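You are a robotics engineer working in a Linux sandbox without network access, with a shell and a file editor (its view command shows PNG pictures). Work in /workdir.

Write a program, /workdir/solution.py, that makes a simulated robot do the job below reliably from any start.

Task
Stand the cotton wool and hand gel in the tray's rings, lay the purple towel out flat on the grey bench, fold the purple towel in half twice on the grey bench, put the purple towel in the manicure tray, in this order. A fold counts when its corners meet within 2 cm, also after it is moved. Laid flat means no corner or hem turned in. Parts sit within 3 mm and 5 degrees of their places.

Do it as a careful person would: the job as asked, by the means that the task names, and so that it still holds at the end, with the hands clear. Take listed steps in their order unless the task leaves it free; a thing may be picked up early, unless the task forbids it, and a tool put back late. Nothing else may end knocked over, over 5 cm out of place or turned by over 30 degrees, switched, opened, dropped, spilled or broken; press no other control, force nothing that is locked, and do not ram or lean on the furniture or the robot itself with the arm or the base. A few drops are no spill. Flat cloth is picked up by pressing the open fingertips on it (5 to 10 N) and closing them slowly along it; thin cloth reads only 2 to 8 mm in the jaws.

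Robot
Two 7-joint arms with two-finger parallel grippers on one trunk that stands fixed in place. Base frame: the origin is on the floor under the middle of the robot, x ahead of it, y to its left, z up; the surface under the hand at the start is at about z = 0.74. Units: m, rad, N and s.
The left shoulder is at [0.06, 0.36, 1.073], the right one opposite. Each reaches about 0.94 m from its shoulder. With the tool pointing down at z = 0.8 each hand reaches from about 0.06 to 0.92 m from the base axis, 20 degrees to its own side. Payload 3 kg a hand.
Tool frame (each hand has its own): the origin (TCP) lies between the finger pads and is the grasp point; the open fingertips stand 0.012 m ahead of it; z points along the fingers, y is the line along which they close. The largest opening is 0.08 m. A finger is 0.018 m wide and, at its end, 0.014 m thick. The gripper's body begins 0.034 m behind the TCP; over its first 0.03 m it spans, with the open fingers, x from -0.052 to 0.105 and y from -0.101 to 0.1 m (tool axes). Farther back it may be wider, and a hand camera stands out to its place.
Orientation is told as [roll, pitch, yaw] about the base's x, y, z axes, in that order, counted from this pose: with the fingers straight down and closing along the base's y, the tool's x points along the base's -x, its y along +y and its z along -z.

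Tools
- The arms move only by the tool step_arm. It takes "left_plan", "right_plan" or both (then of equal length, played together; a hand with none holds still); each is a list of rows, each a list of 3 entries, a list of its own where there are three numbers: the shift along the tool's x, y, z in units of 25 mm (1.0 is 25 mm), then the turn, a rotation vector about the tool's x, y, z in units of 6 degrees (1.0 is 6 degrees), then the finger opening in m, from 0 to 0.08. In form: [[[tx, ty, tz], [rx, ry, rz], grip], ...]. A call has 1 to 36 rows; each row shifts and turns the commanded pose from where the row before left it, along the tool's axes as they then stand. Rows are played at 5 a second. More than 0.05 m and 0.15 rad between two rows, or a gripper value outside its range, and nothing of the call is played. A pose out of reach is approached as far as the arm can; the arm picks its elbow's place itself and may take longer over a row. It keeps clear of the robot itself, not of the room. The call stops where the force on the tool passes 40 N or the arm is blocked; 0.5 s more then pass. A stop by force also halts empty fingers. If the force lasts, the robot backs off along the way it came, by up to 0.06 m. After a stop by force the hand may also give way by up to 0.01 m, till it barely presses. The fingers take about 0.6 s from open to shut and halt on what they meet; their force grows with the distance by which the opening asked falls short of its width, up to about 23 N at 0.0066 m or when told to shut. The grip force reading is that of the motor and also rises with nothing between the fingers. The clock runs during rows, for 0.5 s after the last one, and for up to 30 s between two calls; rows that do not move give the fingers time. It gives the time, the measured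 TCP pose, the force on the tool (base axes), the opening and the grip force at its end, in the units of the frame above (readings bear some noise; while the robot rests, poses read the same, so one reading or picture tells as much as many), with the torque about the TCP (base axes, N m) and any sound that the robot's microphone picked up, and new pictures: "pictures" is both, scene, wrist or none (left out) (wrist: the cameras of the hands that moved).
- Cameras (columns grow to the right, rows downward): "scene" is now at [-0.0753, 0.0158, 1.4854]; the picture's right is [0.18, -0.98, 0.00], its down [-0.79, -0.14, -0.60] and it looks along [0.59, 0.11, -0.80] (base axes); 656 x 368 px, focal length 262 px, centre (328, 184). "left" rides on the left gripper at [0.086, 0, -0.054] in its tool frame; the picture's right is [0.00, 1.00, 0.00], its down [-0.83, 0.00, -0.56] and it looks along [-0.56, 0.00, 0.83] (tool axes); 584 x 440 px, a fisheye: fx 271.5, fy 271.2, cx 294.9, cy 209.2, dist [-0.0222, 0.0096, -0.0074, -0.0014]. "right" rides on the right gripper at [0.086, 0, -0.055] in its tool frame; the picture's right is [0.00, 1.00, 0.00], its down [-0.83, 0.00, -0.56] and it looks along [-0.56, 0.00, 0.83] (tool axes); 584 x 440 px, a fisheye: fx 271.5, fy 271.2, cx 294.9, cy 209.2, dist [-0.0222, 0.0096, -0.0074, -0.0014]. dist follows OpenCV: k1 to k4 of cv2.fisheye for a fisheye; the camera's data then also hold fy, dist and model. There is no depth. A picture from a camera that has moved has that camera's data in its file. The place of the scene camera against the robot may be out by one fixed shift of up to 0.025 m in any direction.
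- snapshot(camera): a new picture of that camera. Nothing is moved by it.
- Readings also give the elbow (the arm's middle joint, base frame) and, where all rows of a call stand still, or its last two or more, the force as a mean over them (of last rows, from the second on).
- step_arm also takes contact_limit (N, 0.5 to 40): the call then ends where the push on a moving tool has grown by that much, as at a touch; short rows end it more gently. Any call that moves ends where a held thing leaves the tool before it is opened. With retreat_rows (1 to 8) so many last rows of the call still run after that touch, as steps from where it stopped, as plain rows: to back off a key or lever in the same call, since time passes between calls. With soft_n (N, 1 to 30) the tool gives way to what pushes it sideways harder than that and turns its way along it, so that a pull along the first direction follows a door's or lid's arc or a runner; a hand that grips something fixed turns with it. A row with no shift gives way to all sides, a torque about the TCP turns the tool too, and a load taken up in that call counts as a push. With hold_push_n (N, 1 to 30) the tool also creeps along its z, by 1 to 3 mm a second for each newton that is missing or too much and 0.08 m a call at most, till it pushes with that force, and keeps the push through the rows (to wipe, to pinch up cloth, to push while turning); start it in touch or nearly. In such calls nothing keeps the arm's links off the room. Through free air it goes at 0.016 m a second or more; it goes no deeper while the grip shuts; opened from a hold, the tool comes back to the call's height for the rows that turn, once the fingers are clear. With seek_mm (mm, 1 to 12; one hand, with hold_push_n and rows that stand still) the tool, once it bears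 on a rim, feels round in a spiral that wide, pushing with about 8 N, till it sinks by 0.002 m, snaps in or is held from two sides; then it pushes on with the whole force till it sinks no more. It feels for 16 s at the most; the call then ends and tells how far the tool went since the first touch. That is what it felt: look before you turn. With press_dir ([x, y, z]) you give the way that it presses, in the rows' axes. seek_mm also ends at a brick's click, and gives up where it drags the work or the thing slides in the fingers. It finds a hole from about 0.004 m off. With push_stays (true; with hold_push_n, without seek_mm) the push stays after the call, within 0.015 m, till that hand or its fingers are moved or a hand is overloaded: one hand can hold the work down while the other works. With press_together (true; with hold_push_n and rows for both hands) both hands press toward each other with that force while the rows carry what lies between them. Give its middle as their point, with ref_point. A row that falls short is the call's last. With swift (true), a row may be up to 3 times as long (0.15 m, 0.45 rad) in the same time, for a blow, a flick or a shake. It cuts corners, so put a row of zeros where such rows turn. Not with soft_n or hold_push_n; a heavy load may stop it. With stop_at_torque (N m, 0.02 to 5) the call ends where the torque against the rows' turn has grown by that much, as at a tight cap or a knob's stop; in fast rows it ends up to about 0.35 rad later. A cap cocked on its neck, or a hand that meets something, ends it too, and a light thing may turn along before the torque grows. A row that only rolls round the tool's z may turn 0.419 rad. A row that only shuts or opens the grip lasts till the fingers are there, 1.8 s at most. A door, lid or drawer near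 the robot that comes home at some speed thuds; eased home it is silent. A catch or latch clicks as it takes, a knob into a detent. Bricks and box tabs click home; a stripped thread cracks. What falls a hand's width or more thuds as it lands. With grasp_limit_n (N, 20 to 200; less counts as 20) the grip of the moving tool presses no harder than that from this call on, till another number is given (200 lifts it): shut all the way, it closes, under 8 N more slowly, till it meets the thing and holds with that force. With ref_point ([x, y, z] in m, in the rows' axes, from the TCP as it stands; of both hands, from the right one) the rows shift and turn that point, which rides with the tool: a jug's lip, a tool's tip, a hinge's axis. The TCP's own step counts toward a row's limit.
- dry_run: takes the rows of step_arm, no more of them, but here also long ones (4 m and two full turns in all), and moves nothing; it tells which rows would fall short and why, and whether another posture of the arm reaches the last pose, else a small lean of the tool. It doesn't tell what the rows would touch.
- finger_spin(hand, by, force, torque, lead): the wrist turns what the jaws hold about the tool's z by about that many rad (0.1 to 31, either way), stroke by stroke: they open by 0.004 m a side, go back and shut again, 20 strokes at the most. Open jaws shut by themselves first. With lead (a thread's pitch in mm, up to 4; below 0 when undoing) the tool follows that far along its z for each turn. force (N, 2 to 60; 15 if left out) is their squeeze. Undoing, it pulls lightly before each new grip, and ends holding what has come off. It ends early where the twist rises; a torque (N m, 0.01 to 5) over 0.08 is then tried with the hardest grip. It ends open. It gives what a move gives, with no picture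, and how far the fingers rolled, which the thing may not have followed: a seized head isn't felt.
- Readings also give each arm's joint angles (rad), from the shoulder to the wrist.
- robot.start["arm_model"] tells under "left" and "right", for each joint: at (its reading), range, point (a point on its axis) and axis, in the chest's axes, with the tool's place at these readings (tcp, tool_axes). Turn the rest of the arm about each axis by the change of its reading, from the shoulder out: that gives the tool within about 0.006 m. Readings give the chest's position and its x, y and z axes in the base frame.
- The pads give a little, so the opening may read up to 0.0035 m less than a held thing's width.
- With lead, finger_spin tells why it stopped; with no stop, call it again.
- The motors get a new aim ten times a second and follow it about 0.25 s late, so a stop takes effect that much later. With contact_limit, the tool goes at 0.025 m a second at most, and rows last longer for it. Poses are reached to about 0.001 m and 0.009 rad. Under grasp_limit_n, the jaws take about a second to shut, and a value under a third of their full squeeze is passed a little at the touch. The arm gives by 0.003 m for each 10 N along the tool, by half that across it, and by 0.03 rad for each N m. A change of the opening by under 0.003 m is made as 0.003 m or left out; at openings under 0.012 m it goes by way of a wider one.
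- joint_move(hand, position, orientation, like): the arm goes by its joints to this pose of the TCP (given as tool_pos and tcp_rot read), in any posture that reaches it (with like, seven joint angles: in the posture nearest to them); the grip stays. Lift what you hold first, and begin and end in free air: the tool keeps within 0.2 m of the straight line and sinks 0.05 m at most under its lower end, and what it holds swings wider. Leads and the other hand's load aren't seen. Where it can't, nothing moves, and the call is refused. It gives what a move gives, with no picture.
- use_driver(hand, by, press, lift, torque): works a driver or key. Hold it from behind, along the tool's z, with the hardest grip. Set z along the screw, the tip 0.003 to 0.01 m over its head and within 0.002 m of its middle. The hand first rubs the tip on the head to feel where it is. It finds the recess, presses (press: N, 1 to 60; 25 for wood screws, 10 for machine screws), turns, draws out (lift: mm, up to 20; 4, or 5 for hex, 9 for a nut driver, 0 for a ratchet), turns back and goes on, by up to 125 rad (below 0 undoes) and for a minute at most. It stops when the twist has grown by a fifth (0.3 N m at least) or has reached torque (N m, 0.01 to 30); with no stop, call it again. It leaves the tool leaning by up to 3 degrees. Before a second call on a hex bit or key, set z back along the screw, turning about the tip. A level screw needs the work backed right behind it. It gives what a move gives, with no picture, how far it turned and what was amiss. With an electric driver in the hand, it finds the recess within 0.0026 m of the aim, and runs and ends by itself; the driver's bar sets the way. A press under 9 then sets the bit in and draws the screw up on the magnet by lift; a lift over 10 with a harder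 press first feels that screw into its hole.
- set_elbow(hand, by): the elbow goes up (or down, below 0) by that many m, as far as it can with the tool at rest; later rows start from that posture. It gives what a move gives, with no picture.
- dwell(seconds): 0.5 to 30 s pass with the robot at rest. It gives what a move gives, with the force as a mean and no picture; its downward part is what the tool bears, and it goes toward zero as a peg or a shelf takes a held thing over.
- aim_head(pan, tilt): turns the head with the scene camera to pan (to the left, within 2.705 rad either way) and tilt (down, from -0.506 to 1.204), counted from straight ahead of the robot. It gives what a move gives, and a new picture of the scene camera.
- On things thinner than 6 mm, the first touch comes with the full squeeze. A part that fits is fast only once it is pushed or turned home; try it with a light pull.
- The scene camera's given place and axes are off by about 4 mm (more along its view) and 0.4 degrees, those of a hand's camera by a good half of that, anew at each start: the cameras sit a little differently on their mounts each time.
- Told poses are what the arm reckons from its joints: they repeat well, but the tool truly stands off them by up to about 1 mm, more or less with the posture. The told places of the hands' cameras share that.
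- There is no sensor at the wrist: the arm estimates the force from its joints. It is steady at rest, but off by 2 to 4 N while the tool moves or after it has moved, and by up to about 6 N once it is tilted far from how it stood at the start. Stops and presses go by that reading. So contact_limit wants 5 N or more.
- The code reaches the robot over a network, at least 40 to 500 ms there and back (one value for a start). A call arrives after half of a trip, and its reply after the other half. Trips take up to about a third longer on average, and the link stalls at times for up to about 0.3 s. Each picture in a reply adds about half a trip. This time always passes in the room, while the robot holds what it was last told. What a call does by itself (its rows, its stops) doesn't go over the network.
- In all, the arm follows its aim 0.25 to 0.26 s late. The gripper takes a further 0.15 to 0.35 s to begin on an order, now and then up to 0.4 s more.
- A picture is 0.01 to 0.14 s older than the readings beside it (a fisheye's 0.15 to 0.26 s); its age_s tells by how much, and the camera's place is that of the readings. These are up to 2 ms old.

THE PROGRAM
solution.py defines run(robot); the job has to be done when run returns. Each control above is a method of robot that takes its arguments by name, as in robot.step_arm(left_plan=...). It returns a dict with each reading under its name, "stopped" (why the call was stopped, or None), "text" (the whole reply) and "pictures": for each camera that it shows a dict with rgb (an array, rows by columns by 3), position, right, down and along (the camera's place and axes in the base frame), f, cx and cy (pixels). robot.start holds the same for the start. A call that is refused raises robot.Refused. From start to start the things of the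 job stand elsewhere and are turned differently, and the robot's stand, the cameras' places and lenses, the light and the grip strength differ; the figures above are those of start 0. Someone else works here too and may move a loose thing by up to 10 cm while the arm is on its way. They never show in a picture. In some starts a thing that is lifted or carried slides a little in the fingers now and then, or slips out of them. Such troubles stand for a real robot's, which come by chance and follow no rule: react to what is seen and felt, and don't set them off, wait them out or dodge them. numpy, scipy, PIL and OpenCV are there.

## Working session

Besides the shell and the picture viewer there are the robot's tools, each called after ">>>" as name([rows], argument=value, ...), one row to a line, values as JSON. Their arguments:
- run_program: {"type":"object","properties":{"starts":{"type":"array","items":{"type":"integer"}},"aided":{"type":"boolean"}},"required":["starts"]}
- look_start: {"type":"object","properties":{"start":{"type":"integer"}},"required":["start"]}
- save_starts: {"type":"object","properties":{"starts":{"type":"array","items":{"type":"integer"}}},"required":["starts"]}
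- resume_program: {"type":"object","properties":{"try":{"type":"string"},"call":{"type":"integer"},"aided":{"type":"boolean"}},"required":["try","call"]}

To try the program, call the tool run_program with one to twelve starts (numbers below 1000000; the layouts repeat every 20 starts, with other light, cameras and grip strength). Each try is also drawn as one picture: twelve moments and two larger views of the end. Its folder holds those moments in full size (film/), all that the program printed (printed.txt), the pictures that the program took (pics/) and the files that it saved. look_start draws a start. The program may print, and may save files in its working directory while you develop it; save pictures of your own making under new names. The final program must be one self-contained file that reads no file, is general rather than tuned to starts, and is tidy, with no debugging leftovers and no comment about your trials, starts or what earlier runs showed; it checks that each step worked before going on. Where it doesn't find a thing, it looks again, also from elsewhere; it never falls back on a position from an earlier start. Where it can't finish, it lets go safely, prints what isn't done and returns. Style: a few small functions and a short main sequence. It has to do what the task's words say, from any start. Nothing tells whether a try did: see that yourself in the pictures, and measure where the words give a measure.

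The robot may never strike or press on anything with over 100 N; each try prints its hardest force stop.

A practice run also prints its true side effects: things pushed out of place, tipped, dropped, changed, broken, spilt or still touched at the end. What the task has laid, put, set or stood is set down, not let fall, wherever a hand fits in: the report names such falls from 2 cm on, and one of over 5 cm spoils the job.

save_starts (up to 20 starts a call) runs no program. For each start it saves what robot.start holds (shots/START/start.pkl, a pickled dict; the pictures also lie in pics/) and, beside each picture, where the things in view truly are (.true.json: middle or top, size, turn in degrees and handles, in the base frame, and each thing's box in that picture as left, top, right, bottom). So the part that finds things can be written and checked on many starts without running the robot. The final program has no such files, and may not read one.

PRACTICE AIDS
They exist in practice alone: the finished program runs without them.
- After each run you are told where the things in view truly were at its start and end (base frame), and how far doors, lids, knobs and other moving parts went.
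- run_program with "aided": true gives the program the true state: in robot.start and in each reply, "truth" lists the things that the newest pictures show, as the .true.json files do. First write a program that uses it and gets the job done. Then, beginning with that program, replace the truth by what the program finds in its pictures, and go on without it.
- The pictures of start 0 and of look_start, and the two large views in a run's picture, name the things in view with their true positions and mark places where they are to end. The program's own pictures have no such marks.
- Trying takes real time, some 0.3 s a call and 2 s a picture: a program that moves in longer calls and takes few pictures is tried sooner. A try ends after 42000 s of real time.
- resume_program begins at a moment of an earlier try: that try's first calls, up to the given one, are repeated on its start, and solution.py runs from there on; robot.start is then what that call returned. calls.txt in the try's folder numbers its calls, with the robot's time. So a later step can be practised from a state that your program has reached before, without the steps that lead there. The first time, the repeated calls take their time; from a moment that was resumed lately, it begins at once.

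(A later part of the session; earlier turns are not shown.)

```bash
cd /workdir && cat dev/p5_towel.py dev/p6_main.py dev/wrap.py dev/mk.sh dev/L.py
```

```text
# ---------------------------------------------------------------- the towel

PINCH_HEIGHT = BENCH + FINGERTIP + 0.0025
ARC = np.radians([20, 50, 90, 125, 150, 168])


def towel_in(cam, near, z):
    seen = patches(cam, "purple", near, z)
    if not seen or area(seen[0]) < 0.008:
        raise Setback("the towel is not to be seen")
    return evenly(seen[0])


def look_at_towel(arms, near, z=BENCH + 0.005):
    """The towel's outline, from over its middle."""
    for offset in VANTAGES:
        cam = arms.look("right", at(near + offset, BENCH + 0.31), np.pi / 2, left=PARKED["left"])
        with suppress(Setback):
            outline = towel_in(cam, near, z)
            near = box(outline)[0]
            if distance(near, cam["position"]) < 0.08:
                return outline
    raise Setback("the towel is not to be seen")


def look_at_stack(arms, near, way):
    """The folded towel's crease end, the way from there to its corners, and its size."""
    cam = arms.look("left", at(near - 0.15 * way, BENCH + 0.225), heading(way), 0.0, right=PARKED["right"])
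    middle, way, size = box(towel_in(cam, near, BENCH + 0.013), way)
    return middle - way * size[0] / 2, way, size


def free_lane(arms, tray, near):
    """The y at which to lay the towel out: between the tray and what stands to the towel's right."""
    cam = arms.look("right", at(near, BENCH + 0.38), left=PARKED["left"])
    left = tray.middle[1] - np.abs(tray.way[::-1]) @ TRAY_SIZE / 2
    others = [outline[:, 1].max() for outline in patches(cam, "vivid", near, BENCH, 0.45)
              if outline[:, 1].max() < near[1] - 0.1 and 0.3 < outline[:, 0].mean() < 0.85]
    return (left + max([left - 0.5, *others])) / 2 + 0.03


def pinch(arms, grips, z=PINCH_HEIGHT, span=0.04, depth=0.03, sweep=True):
    """Pinches up a pleat with each hand, given the cloth's edge, the way in from it and the tool's axes.

    With sweep, the inner finger stays at depth while the outer one comes in over the edge. Gives the thinnest hold.
    """
    def pose(hand, opening, rise=0.0):
        edge, inward, R = grips[hand]
        return at(edge + inward * (depth - (opening if sweep else span) / 2), z + rise), R, opening * (opening > 0.0141)

    arms.move({hand: [(*reachable(hand, *pose(hand, span, 0.06)[:2]), span), pose(hand, span, 0.02)] for hand in grips})
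    arms.move({hand: [pose(hand, span)] for hand in grips}, speed=0.05)
    openings = np.linspace(span, 0.005 if sweep else 0.014, 6)
    rows = [(opening, 0) for opening in openings[1:]] + [(openings[-1], 0)] * 2
    arms.play({hand: [pose(hand, *row) for row in rows] for hand in grips})
    arms.play({hand: [pose(hand, openings[-1], rise) for rise in (0.0015, 0.003, 0.003)] for hand in grips})
    return min(map(arms.opening, grips))


def expect_cloth(arms, hands, least=0.0012):
    if min(map(arms.opening, hands)) < least:
        raise Setback("the towel is not in the fingers")


def hem_corners(outline):
    """The two corners, left one first, that look most like the ends of a short hem."""
    def doubt(pair):
        run = (pair[1].index - pair[0].index) % len(outline) * 0.001
        return abs(run - TOWEL_WIDTH) / 0.015 + sum(
            max(0, np.degrees(c.angle) - 88) / 4 + max(0, c.blunt - 0.003) / 0.001 + c.tip[0] / 0.2 for c in pair)

    pairs = [pair for pair in permutations(corners_of(outline), 2) if abs(pair[0].tip[1] - pair[1].tip[1]) > 0.15]
    if not pairs:
        raise Setback("no hem of the towel is to be seen")
    first, second = min(pairs, key=doubt)
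    ends = [(first.tip, first.fore, first.back), (second.tip, second.back, second.fore)]
    return sorted(ends, key=lambda end: -end[0][1])


def lay_flat(arms, outline, lane):
    """Lifts the towel by two corners till it hangs free, and lays it down taut, away from the robot."""
    grips = {}
    for hand, (tip, hem, side) in zip(HANDS, hem_corners(outline)):
        inward = left_of(hem) * np.sign(left_of(hem) @ side)
        grips[hand] = tip + 0.016 * hem, inward, jaws_along(inward, MID_YAW[hand])
    arms.travel({hand: reachable(hand, at(tip, CLEAR), R) for hand, (tip, _, R) in grips.items()})
    pinch(arms, grips)
    expect_cloth(arms, HANDS)

    def together(way, **options):
        arms.move({hand: [reachable(hand, np.array([x, lane + y, z]), jaws_along(X, MID_YAW[hand]), X, 0.26)
                          for x, z in way] for hand, y in zip(HANDS, (0.121, -0.121))}, **options)

    together([(0.44, 0.88), (0.38, 1.05), (0.27, 1.195)], speed=0.17, ease=5, rest=5)
    together([(0.285, 1.175), (0.345, 1.135), (0.43, 1.08), (0.52, 1.0), (0.61, 0.88), (0.675, 0.79), (0.70, 0.77),
              (0.725, 0.765)], speed=0.15, ease=3)
    arms.move({hand: [(None, None, 0.035)] for hand in HANDS})
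    together([(0.76, 0.766), (0.775, 0.79), (0.72, 0.88)], speed=0.1)


def arc(start, end, z, squash):
    """Points on a flattened half circle from start over to end, so that the cloth stays slack."""
    middle, half = (start + end) / 2, (end - start) / 2
    return [at(middle - half * k * np.cos(a), z + np.linalg.norm(half) * k * np.sin(a)) for a, k in zip(ARC, squash)]


def fold_lengthwise(arms, outline):
    """Takes the two right corners over to the left ones, the left hand near and the right hand far."""
    near_left, near_right, far_right, far_left = rectangle(outline)
    along = unit(far_left + far_right - near_left - near_right)
    over, depth = left_of(along), 0.04
    grips = {"left": (near_right + 0.018 * along, over, jaws_along(over, 0)),
             "right": (far_right - 0.018 * along, over, jaws_along(over, np.pi))}
    ends = {"left": near_left + 0.026 * along - 0.046 * over, "right": far_left - 0.014 * along - 0.036 * over}
    arms.move({"left": [([0.38, near_right[1] + 0.3, 0.9], axes(-0.5)), (at(grips["left"][0] + 0.05 * over, CLEAR), grips["left"][2])],
               "right": [(at(grips["right"][0], 0.9), axes(2.4)), (at(grips["right"][0] + 0.02 * over, CLEAR), grips["right"][2])]})
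    pinch(arms, grips, span=depth + 0.01, depth=depth)
    expect_cloth(arms, HANDS)

    def pose(hand, p, grip=None):
        return *reachable(hand, p, grips[hand][2], along, 0.24), grip

    arms.move({hand: [pose(hand, p) for p in arc(grips[hand][0] + depth * over, end, 0.76, (0.97, 0.92, 0.9, 0.94, 0.98, 1))]
               + [pose(hand, at(end, 0.767))] for hand, end in ends.items()}, speed=0.12, ease=2)
    arms.play({hand: [pose(hand, at(end + over * (opening - 0.004) / 2, 0.767), opening)
                      for opening in (0.016, 0.028, 0.04, 0.05, 0.05, 0.05)] for hand, end in ends.items()})
    brush = [(0.023, 0.773, 0.05), (0.068, 0.773, 0.03), (0.072, 0.8, 0.03), (0.02, 0.88, 0.03)]
    arms.move({hand: [pose(hand, at(end + s * over, z), grip) for s, z, grip in brush] for hand, end in ends.items()}, speed=0.08)


def fold_across(arms, outline):
    """Takes the strip's near end over to its far end, with the right hand."""
    _, near, far, _ = rectangle(outline)
    along, depth, lean = unit(far - near), 0.036, 0.12
    start, end = near + 0.092 * left_of(along) + depth * along, far + 0.092 * left_of(along) - (depth + 0.008) * along
    R = axes(heading(along) + np.pi / 2)
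    S = leaned(R, along, lean)

    def closing(opening):
        inner_tip = at(start, BENCH + 0.0005 + (depth + 0.014) * np.sin(lean))
        p = inner_tip - at(along * np.cos(lean), np.sin(lean)) * opening / 2 - FINGERTIP * S[:, 2]
        return p, S, opening * (opening > 0.0125)

    span = depth + 0.008
    arms.travel({"right": (closing(span)[0] + 0.025 * UP, S, span)})
    arms.move({"right": [closing(span)]}, speed=0.05)
    arms.play({"right": [closing(opening) for opening in [*np.linspace(span, 0.008, 8)[1:], 0.008, 0.008]]})
    expect_cloth(arms, ["right"], 0.004)
    way = zip([*arc(start, end, 0.765, (0.95, 0.87, 0.88, 0.94, 0.98, 1)), at(end, 0.778)], (lean, 0.086, 0.04, 0, 0, 0, 0))
    arms.move({"right": [reachable("right", p, leaned(R, along, tilt), X, 0.24) for p, tilt in way]}, speed=0.14, ease=2)
    arms.move({"right": [(at(end + 0.012 * along, 0.778), R, 0.04)]}, speed=0.02, rest=1)
    brush = [(0.07, 0.778), (0.082, 0.803), (0.02, 0.9)]
    arms.move({"right": [reachable("right", at(end + s * along, z), R, X) for s, z in brush]}, speed=0.08)


def slide_stack(arms, crease, way, goal, outward):
    """Presses on the folded towel and slides it, turning it first, till its crease end lies at goal."""
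    def pose(crease, way, z=0.767):
        return reachable("left", at(crease + 0.05 * way, z), axes(heading(way)), way, 0.26)

    arms.travel({"left": (*pose(crease, way, 0.81), OPEN)})
    arms.move({"left": [pose(crease, way)]}, speed=0.06)
    if way @ outward < 0.8:
        arms.move({"left": [pose(crease, outward)]}, speed=0.1, ease=3)
        way = outward
    out = outward * max(0.0, (goal - crease) @ outward)
    arms.move({"left": [pose(crease + 0.8 * out, unit(way + outward)), pose(0.7 * (crease + out) + 0.3 * goal, outward),
                        pose(goal, outward)]}, speed=0.1, ease=2)
    arms.move({"left": [pose(goal, outward, 0.82)]}, speed=0.1)


def draw_in(arms, crease, way, tray, outward):
    """Pinches all layers near the crease end and draws the folded towel over the rim, into the well."""
    well, span = tray.place(WELL_PLACE), 0.06
    yaw = -np.pi / 2 - tray.way[0]
    R = jaws_along(way, yaw)
    arms.travel({"left": reachable("left", at(crease + 0.048 * way, CLEAR), R)})
    pinch(arms, {"left": (crease + (0.018 + span / 2) * way, way, R)}, 0.762, span, span / 2, sweep=False)
    expect_cloth(arms, ["left"], 0.0145)

    def pose(s, z, grip=None):
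        return *reachable("left", at(well + s * outward, z), jaws_along(outward, yaw), outward), grip

    start = (arms.pos("left")[:2] - well) @ outward
    way_in = [(start - 0.01, 0.795), (start - 0.035, 0.825), (0.1, 0.825), (0, 0.81), (-0.05, 0.79), (-0.07, 0.783), (-0.06, 0.776)]
    arms.move({"left": [pose(*mark) for mark in way_in]}, speed=0.07, ease=2)
    arms.play({"left": [pose(-0.052 - opening / 2, 0.776, opening) for opening in [*np.linspace(0.016, span, 7)[1:], span, span]]})
    arms.move({"left": [pose(-0.085, 0.81), pose(-0.05, 0.9)]}, speed=0.08)


def stow(arms, near, tray):
    """Slides the folded towel to the end of the tray's well and draws it in."""
    way = X
    for _ in range(6):
        tray = survey(arms, tray.middle)[0]
        outward = left_of(tray.way) * np.sign(left_of(tray.way) @ (X - Y))
        well = tray.place(WELL_PLACE)
        goal = well + (TRAY_SIZE[1] / 2 + 0.025) * outward
        crease, way, size = look_at_stack(arms, near, way)
        if tray.covers(crease + way * size[0] / 2, 0):
            return crease, way, size
        if distance(crease, goal) > 0.02 or way @ outward < 0.99:
            slide_stack(arms, crease, way, goal, outward)
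            crease, way, size = look_at_stack(arms, goal + 0.11 * outward, outward)
        near = crease + way * size[0] / 2
        if distance(crease, goal) < 0.02 and way @ outward > 0.99:
            try:
                draw_in(arms, crease, way, tray, outward)
                near = well
            except Setback:
                let_go(arms)
    raise Setback("the towel could not be drawn into the tray")


def lies_as(outline, length, width, slack):
    """Whether the outline is a rectangle of that size, with its length pointing away from the robot."""
    _, along, size = box(outline)
    if along @ X < 0.95 or np.abs(size - [length, width]).max() > slack:
        return False
    return all(np.linalg.norm(outline - corner, axis=1).min() < slack for corner in rectangle(outline))


# ---------------------------------------------------------------- the job

def fold_towel(arms, tray):
    """Does the step that the towel's shape calls for, till it lies folded twice. Gives its middle."""
    near = rough_place(arms, "right", "purple")
    lane, stage = free_lane(arms, tray, near), 0
    shapes = [(TOWEL_LENGTH, TOWEL_WIDTH, 0.016), (TOWEL_LENGTH, TOWEL_WIDTH / 2, 0.03), (TOWEL_LENGTH / 2, TOWEL_WIDTH / 2, 0.04)]
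    for _ in range(10):
        outline = look_at_towel(arms, near, BENCH + 0.004 + 0.003 * max(0, stage - 1))
        while stage and not lies_as(outline, *shapes[stage - 1]):
            stage -= 1
        near = box(outline)[0]
        try:
            if stage == 0:
                lay_flat(arms, outline, lane)
                near = np.array([0.54, lane])
            elif stage == 1:
                fold_lengthwise(arms, outline)
                near = near + TOWEL_WIDTH / 4 * Y
            elif stage == 2:
                fold_across(arms, outline)
                near = near + TOWEL_LENGTH / 4 * X
            else:
                return near
            stage += 1
        except Setback:
            let_go(arms)
    raise Setback("the towel did not come to lie as it should")


def run(robot):
    arms = Arms(robot)
    left = ["stand the cotton wool in its ring", "stand the hand gel in its ring", "lay out and fold the towel",
            "put the towel in the tray"]
    try:
        tray = stand(arms, JAR, GEL, Tray(rough_place(arms, "left", "pink"), X))
        left.pop(0)
        tray = stand(arms, GEL, JAR, tray)
        left.pop(0)
        near = fold_towel(arms, tray)
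        left.pop(0)
        stow(arms, near, tray)
    except (Setback, robot.Refused) as why:
        print(f"Not done: {'; '.join(left)} ({why})")
        with suppress(Setback, robot.Refused):
            let_go(arms)


# ======== practice only: logging wrapper ========
import pickle as _pk, sys as _sys, time as _time, traceback as _tb
_LOG = open("log.txt", "w"); _SHOTS = []; _S = {}
def _mm(v): return " ".join("%d" % round(x * 1000) for x in np.ravel(v))
def _log(*a): print(*a, file=_LOG); _LOG.flush()
def _true(name, key="centre"):
    for t in _S["now"].get("truth", []):
        if t["name"] == name and key in t: return t
def _chain():
    f, names = _sys._getframe(2), []
    while f:
        if f.f_code.co_name in _WATCH + ["look_at_towel", "free_lane", "survey", "measure"]: names.append(f.f_code.co_name)
        f = f.f_back
    return names[0] if names else "?"
class _Robot:
    def __init__(s, r): s.r, s.start, s.Refused, s.n = r, r.start, r.Refused, 0; _S["now"] = r.start
    def __getattr__(s, name):
        def call(**kw):
            s.n += 1; now = _S["now"] = getattr(s.r, name)(**kw); _S["n"] = s.n; who = _chain()
            if now.get("stopped"): _log("  STOP", s.n, who, now["stopped"].split(";")[0].split("): ")[-1][:60])
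            if "out of reach" in now["text"]: _log("  REACH", s.n, who, [l[:160] for l in now["text"].split("\n") if "out of reach" in l], now["left_joint angles"], now["right_joint angles"])
            if kw.get("pictures"):
                _SHOTS.append(("%d %s" % (s.n, who), now["pictures"], now.get("truth"), {k: v for k, v in now.items() if k.startswith(("left", "right"))}))
                _pk.dump(_SHOTS[-1], _S.setdefault("f", open("shots.pk", "wb")) if "f" not in _S else _S["f"]); _S["f"].flush()
            return now
        return call
def _towel():
    t = _true("purple towel")
    if not t: return "?"
    K = np.array(t["own_corners"]); D = np.linalg.norm(K[:, None, :2] - K[None, :, :2], axis=2)
    return "open %.2f top %d z %s d01 %d d23 %d d03 %d d12 %d MAX %d" % (t["lies_open"], t["top_z"] * 1000 - 740, _mm(K[:, 2] - 0.74), *(1000 * D[[0, 2, 0, 1], [1, 3, 3, 2]]), D.max() * 1000) + " | " + _mm(K[0, :2]) + " rel " + ", ".join(_mm(k[:2] - K[0, :2]) for k in K[1:])
def _things():
    return " ".join("%s(%s t%s)" % (n[:3], _mm(t["centre"]), t["tilt"]) for n in ("cotton wool jar", "hand gel bottle", "manicure tray") for t in [_true(n)] if t)
def _note(name, args, out):
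    A = args[0]
    if name in ("lay_flat", "fold_lengthwise", "fold_across", "slide_stack", "draw_in"): return _towel()
    if name == "pinch": return "o " + _mm([A.opening(h) * 10 for h in args[1]])
    if name == "expect_cloth": return None if len(args[1]) > 1 or args[1][0] == "left" else "o " + _mm([A.opening(h) * 10 for h in args[1]])
    if name == "look_at_stack": return "%s deg %.0f size %s" % (_mm(out[0]), np.degrees(heading(out[1])), _mm(out[2]))
    if name == "free_lane": return _mm(out) + " mounts " + " / ".join(_mm(m * 10) for m in A.mount.values())
    if name == "lies_as":
        t, k = _true("purple towel"), rectangle(args[0]); _, along, size = box(args[0])
        err = ", ".join(_mm(c - min(np.array(t["own_corners"])[:, :2], key=lambda q: distance(q, c))) for c in k) if t else ""
        return "%s size %s deg %.0f blunt %s err %s" % (out, _mm(size), np.degrees(heading(along)), _mm([np.linalg.norm(args[0] - c, axis=1).min() for c in k]), err)
    if name == "take": return "o %.1f yaw %.0f" % (A.opening("left") * 1000, np.degrees(split_yaw("left", A.rot("left"))[0]))
    if name == "carry": return "n %d slid %s" % (len(args[2]), _mm(out - args[1].hold))
    if name == "seat": return "at " + _mm(A.pos("left") - args[1] - args[2] * UP)
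    if name in ("stand", "let_go"): return _things()
    return ""
_WATCH = ["stand", "take", "carry", "seat", "let_go", "free_lane", "lay_flat", "fold_lengthwise", "fold_across", "slide_stack", "draw_in", "pinch", "expect_cloth", "look_at_stack", "lies_as"]
def _watch(name, f):
    def g(*args, **kw):
        try: out = f(*args, **kw)
        except Setback as e:
            _log(" ", _S.get("n"), name, "SETBACK", str(e)[:70]); raise
        note = _note(name, args, out)
        if note is not None: _log(_S.get("n"), "%ds" % _S["now"]["t"], name, note)
        return out
    return g
for _n in _WATCH: globals()[_n] = _watch(_n, globals()[_n])
_run = run
def run(robot):
    try: _run(_Robot(robot))
    except Exception: _log(_tb.format_exc())
    _log("END", "%ds" % _S["now"]["t"], _things(), _towel())
cd /workdir; cat dev/p1_geo.py dev/p2_arms.py dev/p3_see.py dev/p4_stand.py dev/p5_towel.py dev/p6_main.py > dev/clean.py
if [ "$1" = clean ]; then cp dev/clean.py solution.py; else cat dev/clean.py dev/wrap.py $1 > solution.py; fi; python3 -m py_compile solution.py && wc -l solution.py
# compact log view: L.py run part(things|towel|all) [starts]
import sys,glob,re
run,part=sys.argv[1:3]
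for d in sorted(glob.glob(f'/workdir/runs/{run}_*')):
    if sys.argv[3:] and d.split('start')[1] not in sys.argv[3:]: continue
    L=[l.strip() for l in open(d+'/log.txt')]; k=next((i for i,l in enumerate(L) if 'free_lane' in l),len(L))
    L={'things':L[:k],'towel':L[k:],'all':L}[part]; out=[]
    for l in L:
        if 'changed by as much' in l: l='touch'
        l=re.sub(r'^(\d+) \d+s ',r'\1 ',l)
        for a,b in (('fold_lengthwise','F1'),('fold_across','F2'),('lay_flat','FLAT'),('look_at_stack','stk'),('slide_stack','SLIDE'),('draw_in','DRAW'),('expect_cloth ',''),('lies_as ','as '),('SETBACK','SB'),('the cotton wool','jar'),('the hand gel','gel'),(' t0',''),('it sank and bears again, or is held from two sides','sank'),('True','T'),('False','F')): l=l.replace(a,b)
        l=re.sub(r' d01 \d+ d23 \d+ d03 \d+ d12 \d+','',l)
        if re.match(r'\d+ FLAT open',l): l=l.split(' MAX')[0]
        elif re.match(r'\d+ F1 open',l):
            r=[list(map(int,x.split())) for x in l.split('rel ')[1].split(',')]; l=l.split(' open')[0]+' '+re.search(r'top \d+',l).group()+' near %d %d far %d %d'%(*r[0],r[2][0]-r[1][0],r[2][1]-r[1][1])
        else: l=re.sub(r'open [\d.]+ ','',re.sub(r'\| -?\d+ -?\d+ rel ','',l))
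        if ' as ' in l and '-v' not in part and 'size 2' in l: l=l.split(' blunt')[0]
        if not out or out[-1]!=l: out.append(l[:170])
    print(d[-8:],' | '.join(out))
```

```bash
cd /workdir; ls dev runs | head -150
```

```text
dev:
J.sh
L.py
S.sh
S2.sh
base.py
clean.py
cloth1.py
cloth2.py
cloth3.py
cloth4.py
cloth5.py
cloth6.py
crop.py
e1.py
e10.py
e11.py
e12.py
e13.py
e14.py
e15.py
e2.py
e3.py
e4.py
e5.py
e6.py
e7.py
e8.py
e9.py
fake.py
fake2.py
lay.py
lib0.py
lib1.py
m0.png
m1.png
m2.png
m3.png
mk.sh
mont.py
p1_geo.py
p2_arms.py
p3_see.py
p4_stand.py
p5_towel.py
p6_main.py
sh.py
shots.py
stand1.py
surveys.pkl
t1.py
t10.py
t11.py
t12.py
t13.py
t14.py
t15.py
t2.py
t3.py
t4.py
t5.py
t6.py
t7.py
t8.py
t9.py
v.png
v2.png
vis0.py
vis1.py
vis2.py
wrap.py

runs:
002_start0
003_start1
004_start22
004_start23
004_start25
004_start26
005_start1
006_start1
007_start1
008_start0
009_start14
009_start2
010_start101
010_start102
010_start104
010_start105
010_start107
010_start114
011_start102
011_start109
011_start114
012_start109
013_start100
013_start102
013_start103
013_start105
013_start108
013_start111
013_start114
013_start117
014_start101
014_start103
014_start104
014_start107
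014_start110
014_start113
015_start101
015_start104
015_start106
015_start109
015_start112
016_start101
016_start103
016_start104
016_start107
016_start108
016_start109
016_start110
016_start111
016_start112
016_start115
016_start116
016_start118
017_start104
018_start104
019_start101
019_start103
019_start104
019_start108
019_start110
019_start115
019_start116
019_start118
020_start121
020_start123
020_start124
020_start128
020_start130
020_start133
020_start134
020_start136
021_start141
021_start143
021_start144
021_start146
021_start147
```

```bash
cd /workdir && cat dev/cloth6.py; cat dev/fake2.py; ls runs/023_start161 runs/023_start161/pics | head -40; nproc; free -g
```

```text
def fold1(A, back, zd, brush, depth=0.031, inset=0.018):
    k = K(A)[:, :2]; i = np.argsort(k[:, 0])
    near, far = sorted(i[:2], key=lambda j: -k[j, 1]), sorted(i[2:], key=lambda j: -k[j, 1])
    order = [far[0], far[1], near[1], near[0]]
    u = unit(k[far].mean(0) - k[near].mean(0)); v = left_of(u)
    ends = {"left": (near, 1, 0), "right": (far, -1, np.pi)}
    G = {h: (k[e[1]] + s * inset * u, v, jaws_along(h, v, mid=m)) for h, (e, s, m) in ends.items()}
    A.move({"left": [([0.38, G["left"][0][1] + 0.3, 0.90], axes(-0.5)), (at(G["left"][0] + 0.05 * v, 0.86), G["left"][2])],
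            "right": [([G["right"][0][0], G["right"][0][1], 0.90], axes(2.4)), (at(G["right"][0] + 0.02 * v, 0.86), G["right"][2])]})
    pinch(A, G, 0.7545, w=depth + 0.01, depth=depth)
    k0 = K(A)[:, :2]
    way = [(20, 0.97), (50, 0.92), (90, 0.90), (125, 0.94), (150, 0.98), (168, 1.0)]
    goals, T = {}, {}
    for h, (e, s, m) in ends.items():
        g = G[h][0] + v * depth; R = G[h][2]
        T[h] = k[e[0]] + (s * inset + 0.006 + 0.002 * s) * u - v * back[h]
        M, r, d = (g + T[h]) / 2, np.linalg.norm(g - T[h]) / 2, unit(T[h] - g)
        pts = [at(M - d * r * f * np.cos(np.radians(q)), 0.76 + r * f * np.sin(np.radians(q))) for q, f in way] + [at(T[h], zd)]
        goals[h] = [(p, reachable(h, p, R, u, 0.24)) for p in pts]
    A.move(goals, speed=0.12, ease=2, pictures="wrist"); keep(A, "down")
    log("S o", [round(A.now[h + "_opening"] * 1000, 1) for h in HANDS], "drag", np.round((K(A)[[near[0], far[0]], :2] - k0[[near[0], far[0]]]) * 1000).astype(int).tolist())
    R = {h: A.rot(h) for h in HANDS}
    A.play({h: [(at(T[h] + v * (o - 0.004) / 2, zd), R[h], o) for o in (0.016, 0.028, 0.04, 0.05, 0.05, 0.05)] for h in HANDS}, pictures="wrist"); keep(A, "opened")
    W = [(0.023, 0.773), (0.068, 0.773), (0.072, 0.80), (0.02, 0.88)] if brush else [(0.023, 0.81), (0.02, 0.88)]
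    A.move({h: [(p, reachable(h, p, G[h][2], u, 0.24), 0.05 if i == 0 else 0.03) for i, p in enumerate(at(T[h] + s * v, z) for s, z in W)] for h in HANDS}, speed=0.08, rest=1, pictures="wrist"); keep(A, "brushed")
    k = K(A)[order] * 1000
    log("S fold1 far", np.round(k[1] - k[0]).astype(int), "near", np.round(k[2] - k[3]).astype(int), "top", round(truth(A.now, "purple towel")["top_z"] * 1000 - 740))
    return order


def fold2(A, order, depth, tr, across, delta):
    k = K(A)[order, :2]
    b, a = k[:2].mean(0), k[2:].mean(0)
    u = unit(b - a); v = left_of(u)
    w, tg = depth + 0.008, 0.12
    g = a - v * across + u * depth
    R = axes(np.arctan2(u[1], u[0]) + np.pi / 2)
    A.move({"left": [([0.40, a[1] + 0.3, 0.95], axes(-0.5)), PARK["left"]], "right": [([0.62, a[1] - 0.1, 0.92], axes(2.0)), (at(g - u * w / 2, 0.83), R)]})
    S = leaned(R, u, tg); jaw = at(u * np.cos(tg), np.sin(tg))
    tip = at(g, BENCH + 0.0005 + (depth + 0.014) * np.sin(tg))
    def closing(o): return tip - jaw * o / 2 - S[:, 2] * TIP, S
    p = closing(w)[0]
    A.move({"right": (p + [0, 0, 0.025], S, w)}); A.move({"right": (p, S)}, speed=0.05); F = round(A.now["right_wrist_force"][2])
    path = [(*closing(o), o if o > 0.0125 else 0.0) for o in np.linspace(w, 0.008, 8)[1:]]
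    A.play({"right": path + path[-1:] * 2}, pictures="wrist"); keep(A, "pinched")
    log("S F", F, round(A.now["right_wrist_force"][2]), "o", round(A.now["right_opening"] * 1000, 1), "z", *np.round(K(A)[order, 2][2:] * 1000 - 740).astype(int))
    k0 = K(A)[order[0], :2]; b = K(A)[order[:2], :2].mean(0)
    T = b - u * (depth - delta) - v * across
    M, r = (g + T) / 2, np.linalg.norm(g - T) / 2
    d = unit(T - g)
    way = [(20, 0.95), (50, 0.87), (90, 0.88), (125, 0.94), (150, 0.98), (168, 1.0)]
    pts = [(at(M - d * r * f * np.cos(np.radians(q)), 0.765 + r * f * np.sin(np.radians(q))), leaned(R, u, np.interp(q, [20, 125], [tg, -tr]))) for q, f in way] + [(at(T, 0.778), leaned(R, u, -tr))]
    A.move({"right": [(p, reachable("right", p, S, X, 0.24)) for p, S in pts]}, speed=0.14, ease=2, pictures="wrist"); keep(A, "down")
    log("S o", round(A.now["right_opening"] * 1000, 1), "drag", np.round((K(A)[order[0], :2] - k0) * 1000).astype(int), "tilt %.2f" % np.arccos(-A.rot("right")[2, 2]))
    p = A.pos("right"); U = at(u, 0)
    A.move({"right": (p + 0.012 * U, leaned(R, u, -min(tr, 0.1)), 0.04)}, speed=0.02, rest=1, pictures="wrist"); keep(A, "opened")
    pts = [p + 0.07 * U, p + 0.082 * U + [0, 0, 0.025], p + 0.02 * U + [0, 0, 0.12]]
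    A.move({"right": [(q, reachable("right", q, R, X, 0.25)) for q in pts]}, speed=0.08, rest=1, pictures="wrist"); keep(A, "brushed"); rel(A, order, u, "brushed")
    return u

def transfer(A, order, comp, u, w, zp, zc=0.825, tilt=0.0):
    c = K(A)[:, :2].mean(0) - 0.11 * u - 0.07 * left_of(u)
    c, u, ln, wd = stack(view(A, "left", c - 0.02 * u, pitch=0.0, right=PARK["right"]), c, u)
    e = c - u * ln / 2; log("S size %d %d" % (ln * 1000, wd * 1000))
    C = np.array(comp["top"][:2]); d = np.array([-np.sin(np.radians(comp["yaw"])), np.cos(np.radians(comp["yaw"]))]); d *= np.sign(d[0])
    S = C + d * (0.165 + 0.025)
    def P(e, u, z):
        p = at(e + 0.05 * u, z); return p, reachable("left", p, axes(np.arctan2(u[1], u[0])), u)
    A.move({"left": [P(e, u, 0.81)]}); A.move({"left": P(e, u, 0.767)}, speed=0.06); F = round(A.now["left_wrist_force"][2])
    s = max(0.0, (S - e) @ d)
    A.move({"left": [P(e + d * s * 0.8, unit(u + d), 0.767), P(e + d * s + (S - e - d * s) * 0.3, d, 0.767), P(S, d, 0.767)]}, speed=0.1, ease=2)
    A.move({"left": P(S, d, 0.82)}, speed=0.1); rel(A, order, d, "staged")
    c, u, ln, wd = stack(view(A, "left", S + 0.05 * d, pitch=0.0), S + 0.11 * d, d); e = c - u * ln / 2
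    log("S F", F, "miss", np.round((e - S) * 1000).astype(int), "deg %.0f" % np.degrees(cross(d, u)), "size %d %d" % (ln * 1000, wd * 1000))
    R = jaws_along("left", u, mid=np.pi / 2)
    pinch(A, {"left": (e + u * (0.018 + w / 2), u, R)}, zp, w=w, depth=w / 2, sweep=0, end=0.014, n=5); rel(A, order, d, "pinched")
    R = jaws_along("left", d, mid=np.pi / 2)
    def Q(s, z, t): p = at(C + d * s, z); return p, reachable("left", p, leaned(R, d, t), d, 0.25)
    s0 = (A.pos("left")[:2] - C) @ d
    A.move({"left": [Q(s0 - 0.01, 0.795, tilt / 2), Q(s0 - 0.035, zc, tilt), Q(0.10, zc, tilt)]}, speed=0.07, ease=2, pictures="wrist"); keep(A, "midway"); rel(A, order, d, "mid")
    A.move({"left": [Q(0.0, zc - 0.015, tilt), Q(-0.05, 0.79, 0.1), Q(-0.07, 0.783, 0), Q(-0.06, 0.776, 0)]}, speed=0.07, ease=2, pictures="wrist"); keep(A, "in"); rel(A, order, d, "in")
    path = [(*Q(-0.06 - (o - 0.016) / 2, 0.776, 0), o) for o in np.linspace(0.016, w, 7)[1:]]
    A.play({"left": path + path[-1:] * 2})
    A.move({"left": [Q(-0.085, 0.81, 0), Q(-0.05, 0.90, 0)]}, speed=0.08, rest=1, pictures="wrist"); keep(A, "out"); rel(A, order, d, "FINAL")
    c, u, ln, wd = stack(view(A, "left", C + 0.03 * d), C, d)
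    log("S at", np.round(np.array([(c - C) @ d, (c - C) @ left_of(d)]) * 1000).astype(int), "deg %.0f" % np.degrees(cross(d, u)), "size %d %d" % (ln * 1000, wd * 1000), "tray", np.round((np.array(truth(A.now, "manicure tray", "top")["top"][:2]) - C) * 1000).astype(int))
# offline stand-in with faked perception: catches crashes, long rows and poses out of the reach band
import sys,pickle,json,glob,os,inspect
os.chdir('/tmp'); exec(open('/workdir/dev/clean.py').read())
G=globals(); real={k:G[k] for k in G if callable(G[k])}; W={}; seen={}
def who(): return [f.function for f in inspect.stack()[2:9] if f.function not in('play','move','travel','step_arm','look','together','<dictcomp>','g')][0]
class Fake:
    class Refused(Exception): pass
    def __init__(s,n):
        s.start=pickle.load(open(f'/workdir/shots/{n}/start.pkl','rb')); s.now=dict(s.start); s.lay=n; s.rows=0
    def step_arm(s,left_plan=None,right_plan=None,**kw):
        s.now=dict(s.now)
        if left_plan and right_plan: assert len(left_plan)==len(right_plan)
        s.rows+=len(left_plan or right_plan)+3
        for h,plan in (('left',left_plan),('right',right_plan)):
            if plan is None: continue
            assert 1<=len(plan)<=36
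            p=np.array(s.now[h+'_tool_pos']); R=axes(*s.now[h+'_tcp_rot'][::-1]); lo,hi,ylo,yhi=9,0,999,-999
            for t,r,g in plan:
                assert np.linalg.norm(t)*0.025<=0.05 and np.linalg.norm(r)*np.radians(6)<=0.15 and 0<=g<=0.08,(who(),t,r,g)
                p=p+R@np.array(t)*0.025; R=R@Rotation.from_rotvec(np.array(r)*np.radians(6)).as_matrix()
                d=stretch(h,p,R); lo,hi=min(lo,d),max(hi,d); y=np.degrees(split_yaw(h,R)[0]-heading(p-SHOULDER[h])); ylo,yhi=min(y,ylo),max(y,yhi)
            mid=np.degrees(MID_YAW[h])
            if lo<0.235 or hi>0.71 or ylo<mid-162 or yhi>mid+162: seen.setdefault((who(),h),[]).append('%d:d%.3f-%.3f y%.0f..%.0f'%(s.lay,lo,hi,ylo,yhi))
            s.now[h+'_tool_pos']=p.tolist(); s.now[h+'_tcp_rot']=Rotation.from_matrix(R@np.diag([-1.,1,-1])).as_euler('xyz').tolist(); s.now[h+'_opening']=max(g,W['held'])
        s.now['stopped']=None; s.now['text']=''
        return s.now
Arms.picture=lambda s,h:dict(position=s.pos(h)+s.rot(h)@CAMERA)
def poly(c,u,l,w):
    k=[c+u*a*l/2+left_of(u)*b*w/2 for a,b in((-1,1),(-1,-1),(1,-1),(1,1))]
    return evenly(np.vstack([np.linspace(k[i],k[(i+1)%4],300) for i in range(4)]))
def after(name,fn,before=None):
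    def g(*a,**k):
        if before: before(*a)
        o=real[name](*a,**k); fn(*a); return o
    G[name]=g
tray_in=lambda cam:W['tray']; thing_in=lambda cam,th,near:W[th]; fit_band=lambda cam,b,f:f; colour_edge=lambda a,t:0.01
towel_in=lambda cam,near,z:poly(*W['towel']); patches=lambda *a:[]
rough_place=lambda a,h,c:W['tray'].middle if h=='left' else W['towel'][0]
after('take',lambda *a:0,lambda A,th,*a:W.update(held=2*th.band.radius,th=th))
after('seat',lambda A,r,h:W.update({W['th']:r[:2],'held':0.016}))
after('lay_flat',lambda A,o,l:W.update(towel=(np.array([.54,l]),X,.435,.275)))
after('fold_lengthwise',lambda A,o:W.update(towel=(W['towel'][0]+.069*Y,X,.435,.137)))
after('fold_across',lambda A,o:W.update(towel=(W['towel'][0]+.109*X,X,.217,.137)))
after('slide_stack',lambda A,c,w,g,o:W.update(towel=(g+.108*o,o,.217,.137)))
after('draw_in',lambda A,c,w,t,o:W.update(towel=(t.place(WELL_PLACE),o,.217,.137)))
if os.path.exists('/workdir/dev/fake_extra.py'): exec(open('/workdir/dev/fake_extra.py').read())
T_=[]
for n in range(20):
    T={t['name']:t for t in json.load(open(glob.glob(f'/workdir/shots/{n}/pics/*scene.true.json')[0]))['things'] if 'centre' in t}
    tr=T['manicure tray']; K=np.array(T['purple towel']['own_corners'])[:,:2]; u=left_of(unit(K[3]-K[2]))
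    W.update({'tray':Tray(np.array(tr['centre'][:2]),toward(np.radians(tr['yaw']))),JAR:np.array(T['cotton wool jar']['centre'][:2]),GEL:np.array(T['hand gel bottle']['centre'][:2]),'held':0,'towel':((K[2]+K[3])/2+.1*u,u,.2,.27)})
    r=Fake(n); run(r); T_.append(r.rows//5)
print('seconds',T_)
for k,v in seen.items(): print(k,len(v),v[:5])
runs/023_start161:
calls.txt
film
film.png
log.txt
pics
printed.txt
shots.pk
solution.py

runs/023_start161/pics:
000_left.json
000_left.png
000_right.json
000_right.png
000_scene.json
000_scene.png
001_left.json
001_left.png
001_right.json
001_right.png
002_left.json
002_left.png
004_left.json
004_left.png
005_left.json
005_left.png
009_left.json
009_left.png
009_right.json
009_right.png
011_left.json
011_left.png
012_left.json
012_left.png
013_left.json
013_left.png
017_left.json
017_left.png
017_right.json
2
               total        used        free      shared  buff/cache   available
Mem:               3           0           3           0           0           3
Swap:              0           0           0
```

```bash
cd /workdir && python3 dev/L.py 023 things 161 164 171 165 | cut -c1-900; cat dev/lib1.py | head -150
```

```text
start161 4 take SB jar has been moved | 6 let_go cot(533 510 774) han(430 478 784) man(558 271 750) | 10 take SB jar has been moved | 12 let_go cot(533 510 774) han(430 478 784) man(558 271 750) | 16 take SB jar has been moved | 18 let_go cot(533 510 774) han(430 478 784) man(558 271 750) | 22 take SB jar has been moved | 24 let_go cot(533 510 774) han(430 478 784) man(558 271 750) | 28 take SB jar has been moved | 30 let_go cot(533 510 774) han(430 478 784) man(558 271 750) | 34 take SB jar has been moved | 36 let_go cot(533 510 774) han(430 478 784) man(558 271 750) | 40 take SB jar has been moved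 | 42 let_go cot(533 510 774) han(430 478 784) man(558 271 750) | 46 take SB jar has been moved | 48 let_go cot(533 510 774) han(430 478 784) man(558 271 750) | 48 stand SB jar has been moved | 48 let_go cot(533 510 774) han(430 478 784) man(558 271 750) | END 139s cot(533 510 774) han(430 478
start164 4 take SB jar has been moved | 6 let_go cot(539 506 774) han(425 469 784) man(477 251 750) | 10 take SB jar has been moved | 12 let_go cot(539 506 774) han(425 469 784) man(477 251 750) | 16 take SB jar has been moved | 18 let_go cot(539 506 774) han(425 469 784) man(477 251 750) | 22 take SB jar has been moved | 24 let_go cot(539 506 774) han(425 469 784) man(477 251 750) | 28 take SB jar has been moved | 30 let_go cot(539 506 774) han(425 469 784) man(477 251 750) | 34 take SB jar has been moved | 36 let_go cot(539 506 774) han(425 469 784) man(477 251 750) | 40 take SB jar has been moved | 42 let_go cot(539 506 774) han(425 469 784) man(477 251 750) | 46 take SB jar has been moved | 48 let_go cot(539 506 774) han(425 469 784) man(477 251 750) | 48 stand SB jar has been moved | 48 let_go cot(539 506 774) han(425 469 784) man(477 251 750) | END 143s cot(539 506 774) han(425 469
start165 4 take SB jar has been moved | 6 let_go cot(509 510 774) han(419 483 784) man(454 253 750) | 10 take SB jar has been moved | 12 let_go cot(509 510 774) han(419 483 784) man(454 253 750) | 16 take SB jar has been moved | 18 let_go cot(509 510 774) han(419 483 784) man(454 253 750) | 24 take o 51.7 yaw -130 | 33 carry n 9 slid 7 | touch | STOP 35 seat sank | 35 seat SB the ring's hole was not found | touch | 38 let_go cot(562 210 778) han(419 483 784) man(456 257 750) | 40 stand cot(562 210 778) han(419 483 784) man(456 257 750) | 46 take o 31.2 yaw -40 | 53 carry n 7 slid -1 | 55 seat at 0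 0 4 | 58 stand cot(562 210 778) han(548 330 788) man(456 257 750)
start171 6 take o 51.8 yaw -140 | 11 carry n 5 slid 1 | 13 seat at 0 -1 2 | 15 stand cot(494 344 778) han(409 493 784) man(438 243 750) | 21 take o 31.9 yaw -0 | 26 carry n 5 slid -1 | touch | 28 seat at 1 0 4 | 31 let_go cot(494 344 778) han(376 341 788) man(438 243 750) | 34 let_go cot(494 344 778) han(376 341 788) man(438 243 750) | 37 let_go cot(494 344 778) han(376 341 788) man(438 243 750) | 41 let_go cot(494 344 778) han(376 341 788) man(438 243 750) | 45 stand cot(494 344 778) han(376 341 788) man(438 243 750)
import pickle, time
import cv2
import numpy as np
from scipy.ndimage import gaussian_filter1d
from scipy.spatial.transform import Rotation as Rot

HANDS = ("left", "right")
SHOULDER = {"left": np.array([0.06, 0.36, 1.073]), "right": np.array([0.06, -0.36, 1.073])}
MID_YAW = {"left": np.radians(-50), "right": np.radians(75)}
DOWN = np.diag([-1.0, 1.0, -1.0])
BENCH = 0.74
TIP = 0.012

LOG = open("log.txt", "w")
def log(*a):
    print(*[np.round(x, 4).tolist() if isinstance(x, (np.ndarray, float)) else x for x in a], file=LOG); LOG.flush()

def unit(v): return np.asarray(v, float) / np.linalg.norm(v)
def cross(a, b): return a[..., 0] * b[..., 1] - a[..., 1] * b[..., 0]
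def at(p, z): return np.array([p[0], p[1], z])
def axes(yaw=0.0, pitch=0.0, roll=0.0):
    return Rot.from_euler("xyz", [roll, pitch, yaw]).as_matrix() @ DOWN

def leaned(R, toward, angle):
    return Rot.from_rotvec(np.cross([0, 0, -1], at(unit(toward[:2]), 0)) * angle).as_matrix() @ R

def jaws_along(hand, v, lean=0.0, mid=None):
    mid = MID_YAW[hand] if mid is None else mid
    yaw = (np.arctan2(v[1], v[0]) - mid) % np.pi + mid - np.pi / 2
    return leaned(axes(yaw), v, lean)

def stretch(hand, p, R):
    out = at(p - SHOULDER[hand], 0)
    out = unit(out - R[:, 2] * (out @ R[:, 2]))
    return np.linalg.norm(p - 0.207 * R[:, 2] - 0.088 * out - SHOULDER[hand])

def reachable(hand, p, R, toward=None, least=0.26):
    toward = p - SHOULDER[hand] if toward is None else toward
    options = [leaned(R, toward, s * a) for a in np.arange(0, 0.71, 0.025) for s in (1, -1)]
    miss = [max(0, least - stretch(hand, p, S), stretch(hand, p, S) - 0.705) for S in options]
    return options[int(np.argmin(miss))]

class Short(Exception): pass

class Arms:
    def __init__(self, robot):
        self.robot, self.now = robot, robot.start
        self.grip = {h: (0.0 if self.now[h + "_grip_force"] > 3 else min(0.08, round(self.now[h + "_opening"], 3))) for h in HANDS}
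    def pos(self, h): return np.array(self.now[h + "_tool_pos"])
    def rot(self, h): return axes(*self.now[h + "_tcp_rot"][::-1])
    def rows(self, h, poses):
        p, R, out = self.pos(h), self.rot(h), []
        for q, S, g in poses:
            out.append([(R.T @ (q - p) / 0.025).tolist(), (Rot.from_matrix(R.T @ S).as_rotvec() / np.radians(6)).tolist(), float(g)])
            p, R = q, S
        return out
    def play(self, paths, pictures=None, **kw):
        n = len(next(iter(paths.values())))
        for i in range(0, n, 36):
            part = {h: paths[h][i:i + 36] for h in paths}
            extra = dict(pictures=pictures) if pictures and i + 36 >= n else {}
            self.now = self.robot.step_arm(**{h + "_plan": self.rows(h, part[h]) for h in part}, **kw, **extra)
            for h in part: self.grip[h] = part[h][-1][2]
            if self.now["stopped"]:
                log("STOP", self.now["stopped"][:110]); break
            err = max(np.linalg.norm(self.pos(h) - part[h][-1][0]) for h in part)
            if err > 0.025:
                log("SHORT", err, [l[:200] for l in self.now["text"].split("\n") if "reach" in l or "short" in l or "clear" in l], [self.now[h + "_joint angles"] for h in part]); raise Short()
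        return self.now
    def move(self, goals, speed=0.23, ease=1, rest=0, **kw):
        """goals: hand -> list of (p, R, grip)"""
        ways = {}
        for h, w in goals.items():
            way = [(self.pos(h), self.rot(h), self.grip[h])]
            for goal in (w if isinstance(w, list) else [w]):
                way.append(tuple(old if new is None else new for old, new in zip(way[-1], (*goal, None, None))))
            ways[h] = [(np.array(p, float), R, g) for p, R, g in way]
        m = len(next(iter(ways.values()))) - 1
        legs = [max(max(np.linalg.norm(w[k + 1][0] - w[k][0]) / (speed / 5), Rot.from_matrix(w[k][1].T @ w[k + 1][1]).magnitude() / 0.135, 1e-3) for w in ways.values()) for k in range(m)]
        n = int(np.ceil(sum(legs)))
        run = np.cumsum(np.convolve(np.ones(n), np.ones(ease) / ease)) / n * sum(legs)
        paths = {h: [] for h in ways}
        for s in np.interp(run, np.r_[0, np.cumsum(legs)], np.arange(m + 1)):
            k = min(int(s - 1e-9), m - 1)
            for h, w in ways.items():
                (p, R, _), (q, S, g) = w[k], w[k + 1]
                paths[h].append((p + (q - p) * (s - k), R @ Rot.from_rotvec(Rot.from_matrix(R.T @ S).as_rotvec() * (s - k)).as_matrix(), g))
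        return self.play({h: path + path[-1:] * rest for h, path in paths.items()}, **kw)
    def show(self, tag, hands=HANDS):
        n = self.now
        log(tag, "t=%.0f" % n["t"], *["%s %s Fz%.0f o%.1f J456%s" % (h[0], np.round(self.pos(h), 3).tolist(), n[h + "_wrist_force"][2], 1000 * n[h + "_opening"], np.round(n[h + "_joint angles"][3:6], 1).tolist()) for h in hands])

def truth(r, name, key=None):
    for t in r.get("truth", []):
        if t["name"] == name and (key is None or key in t): return t

def tw(A, tag=""):
    t = truth(A.now, "purple towel")
    if t: log("   T", tag, " ".join("(%d %d %d)" % (c[0] * 1000, c[1] * 1000, c[2] * 1000 - 740) for c in t["own_corners"]), t["lies_open"], "top", round(t["top_z"] * 1000 - 740))
    return t
```

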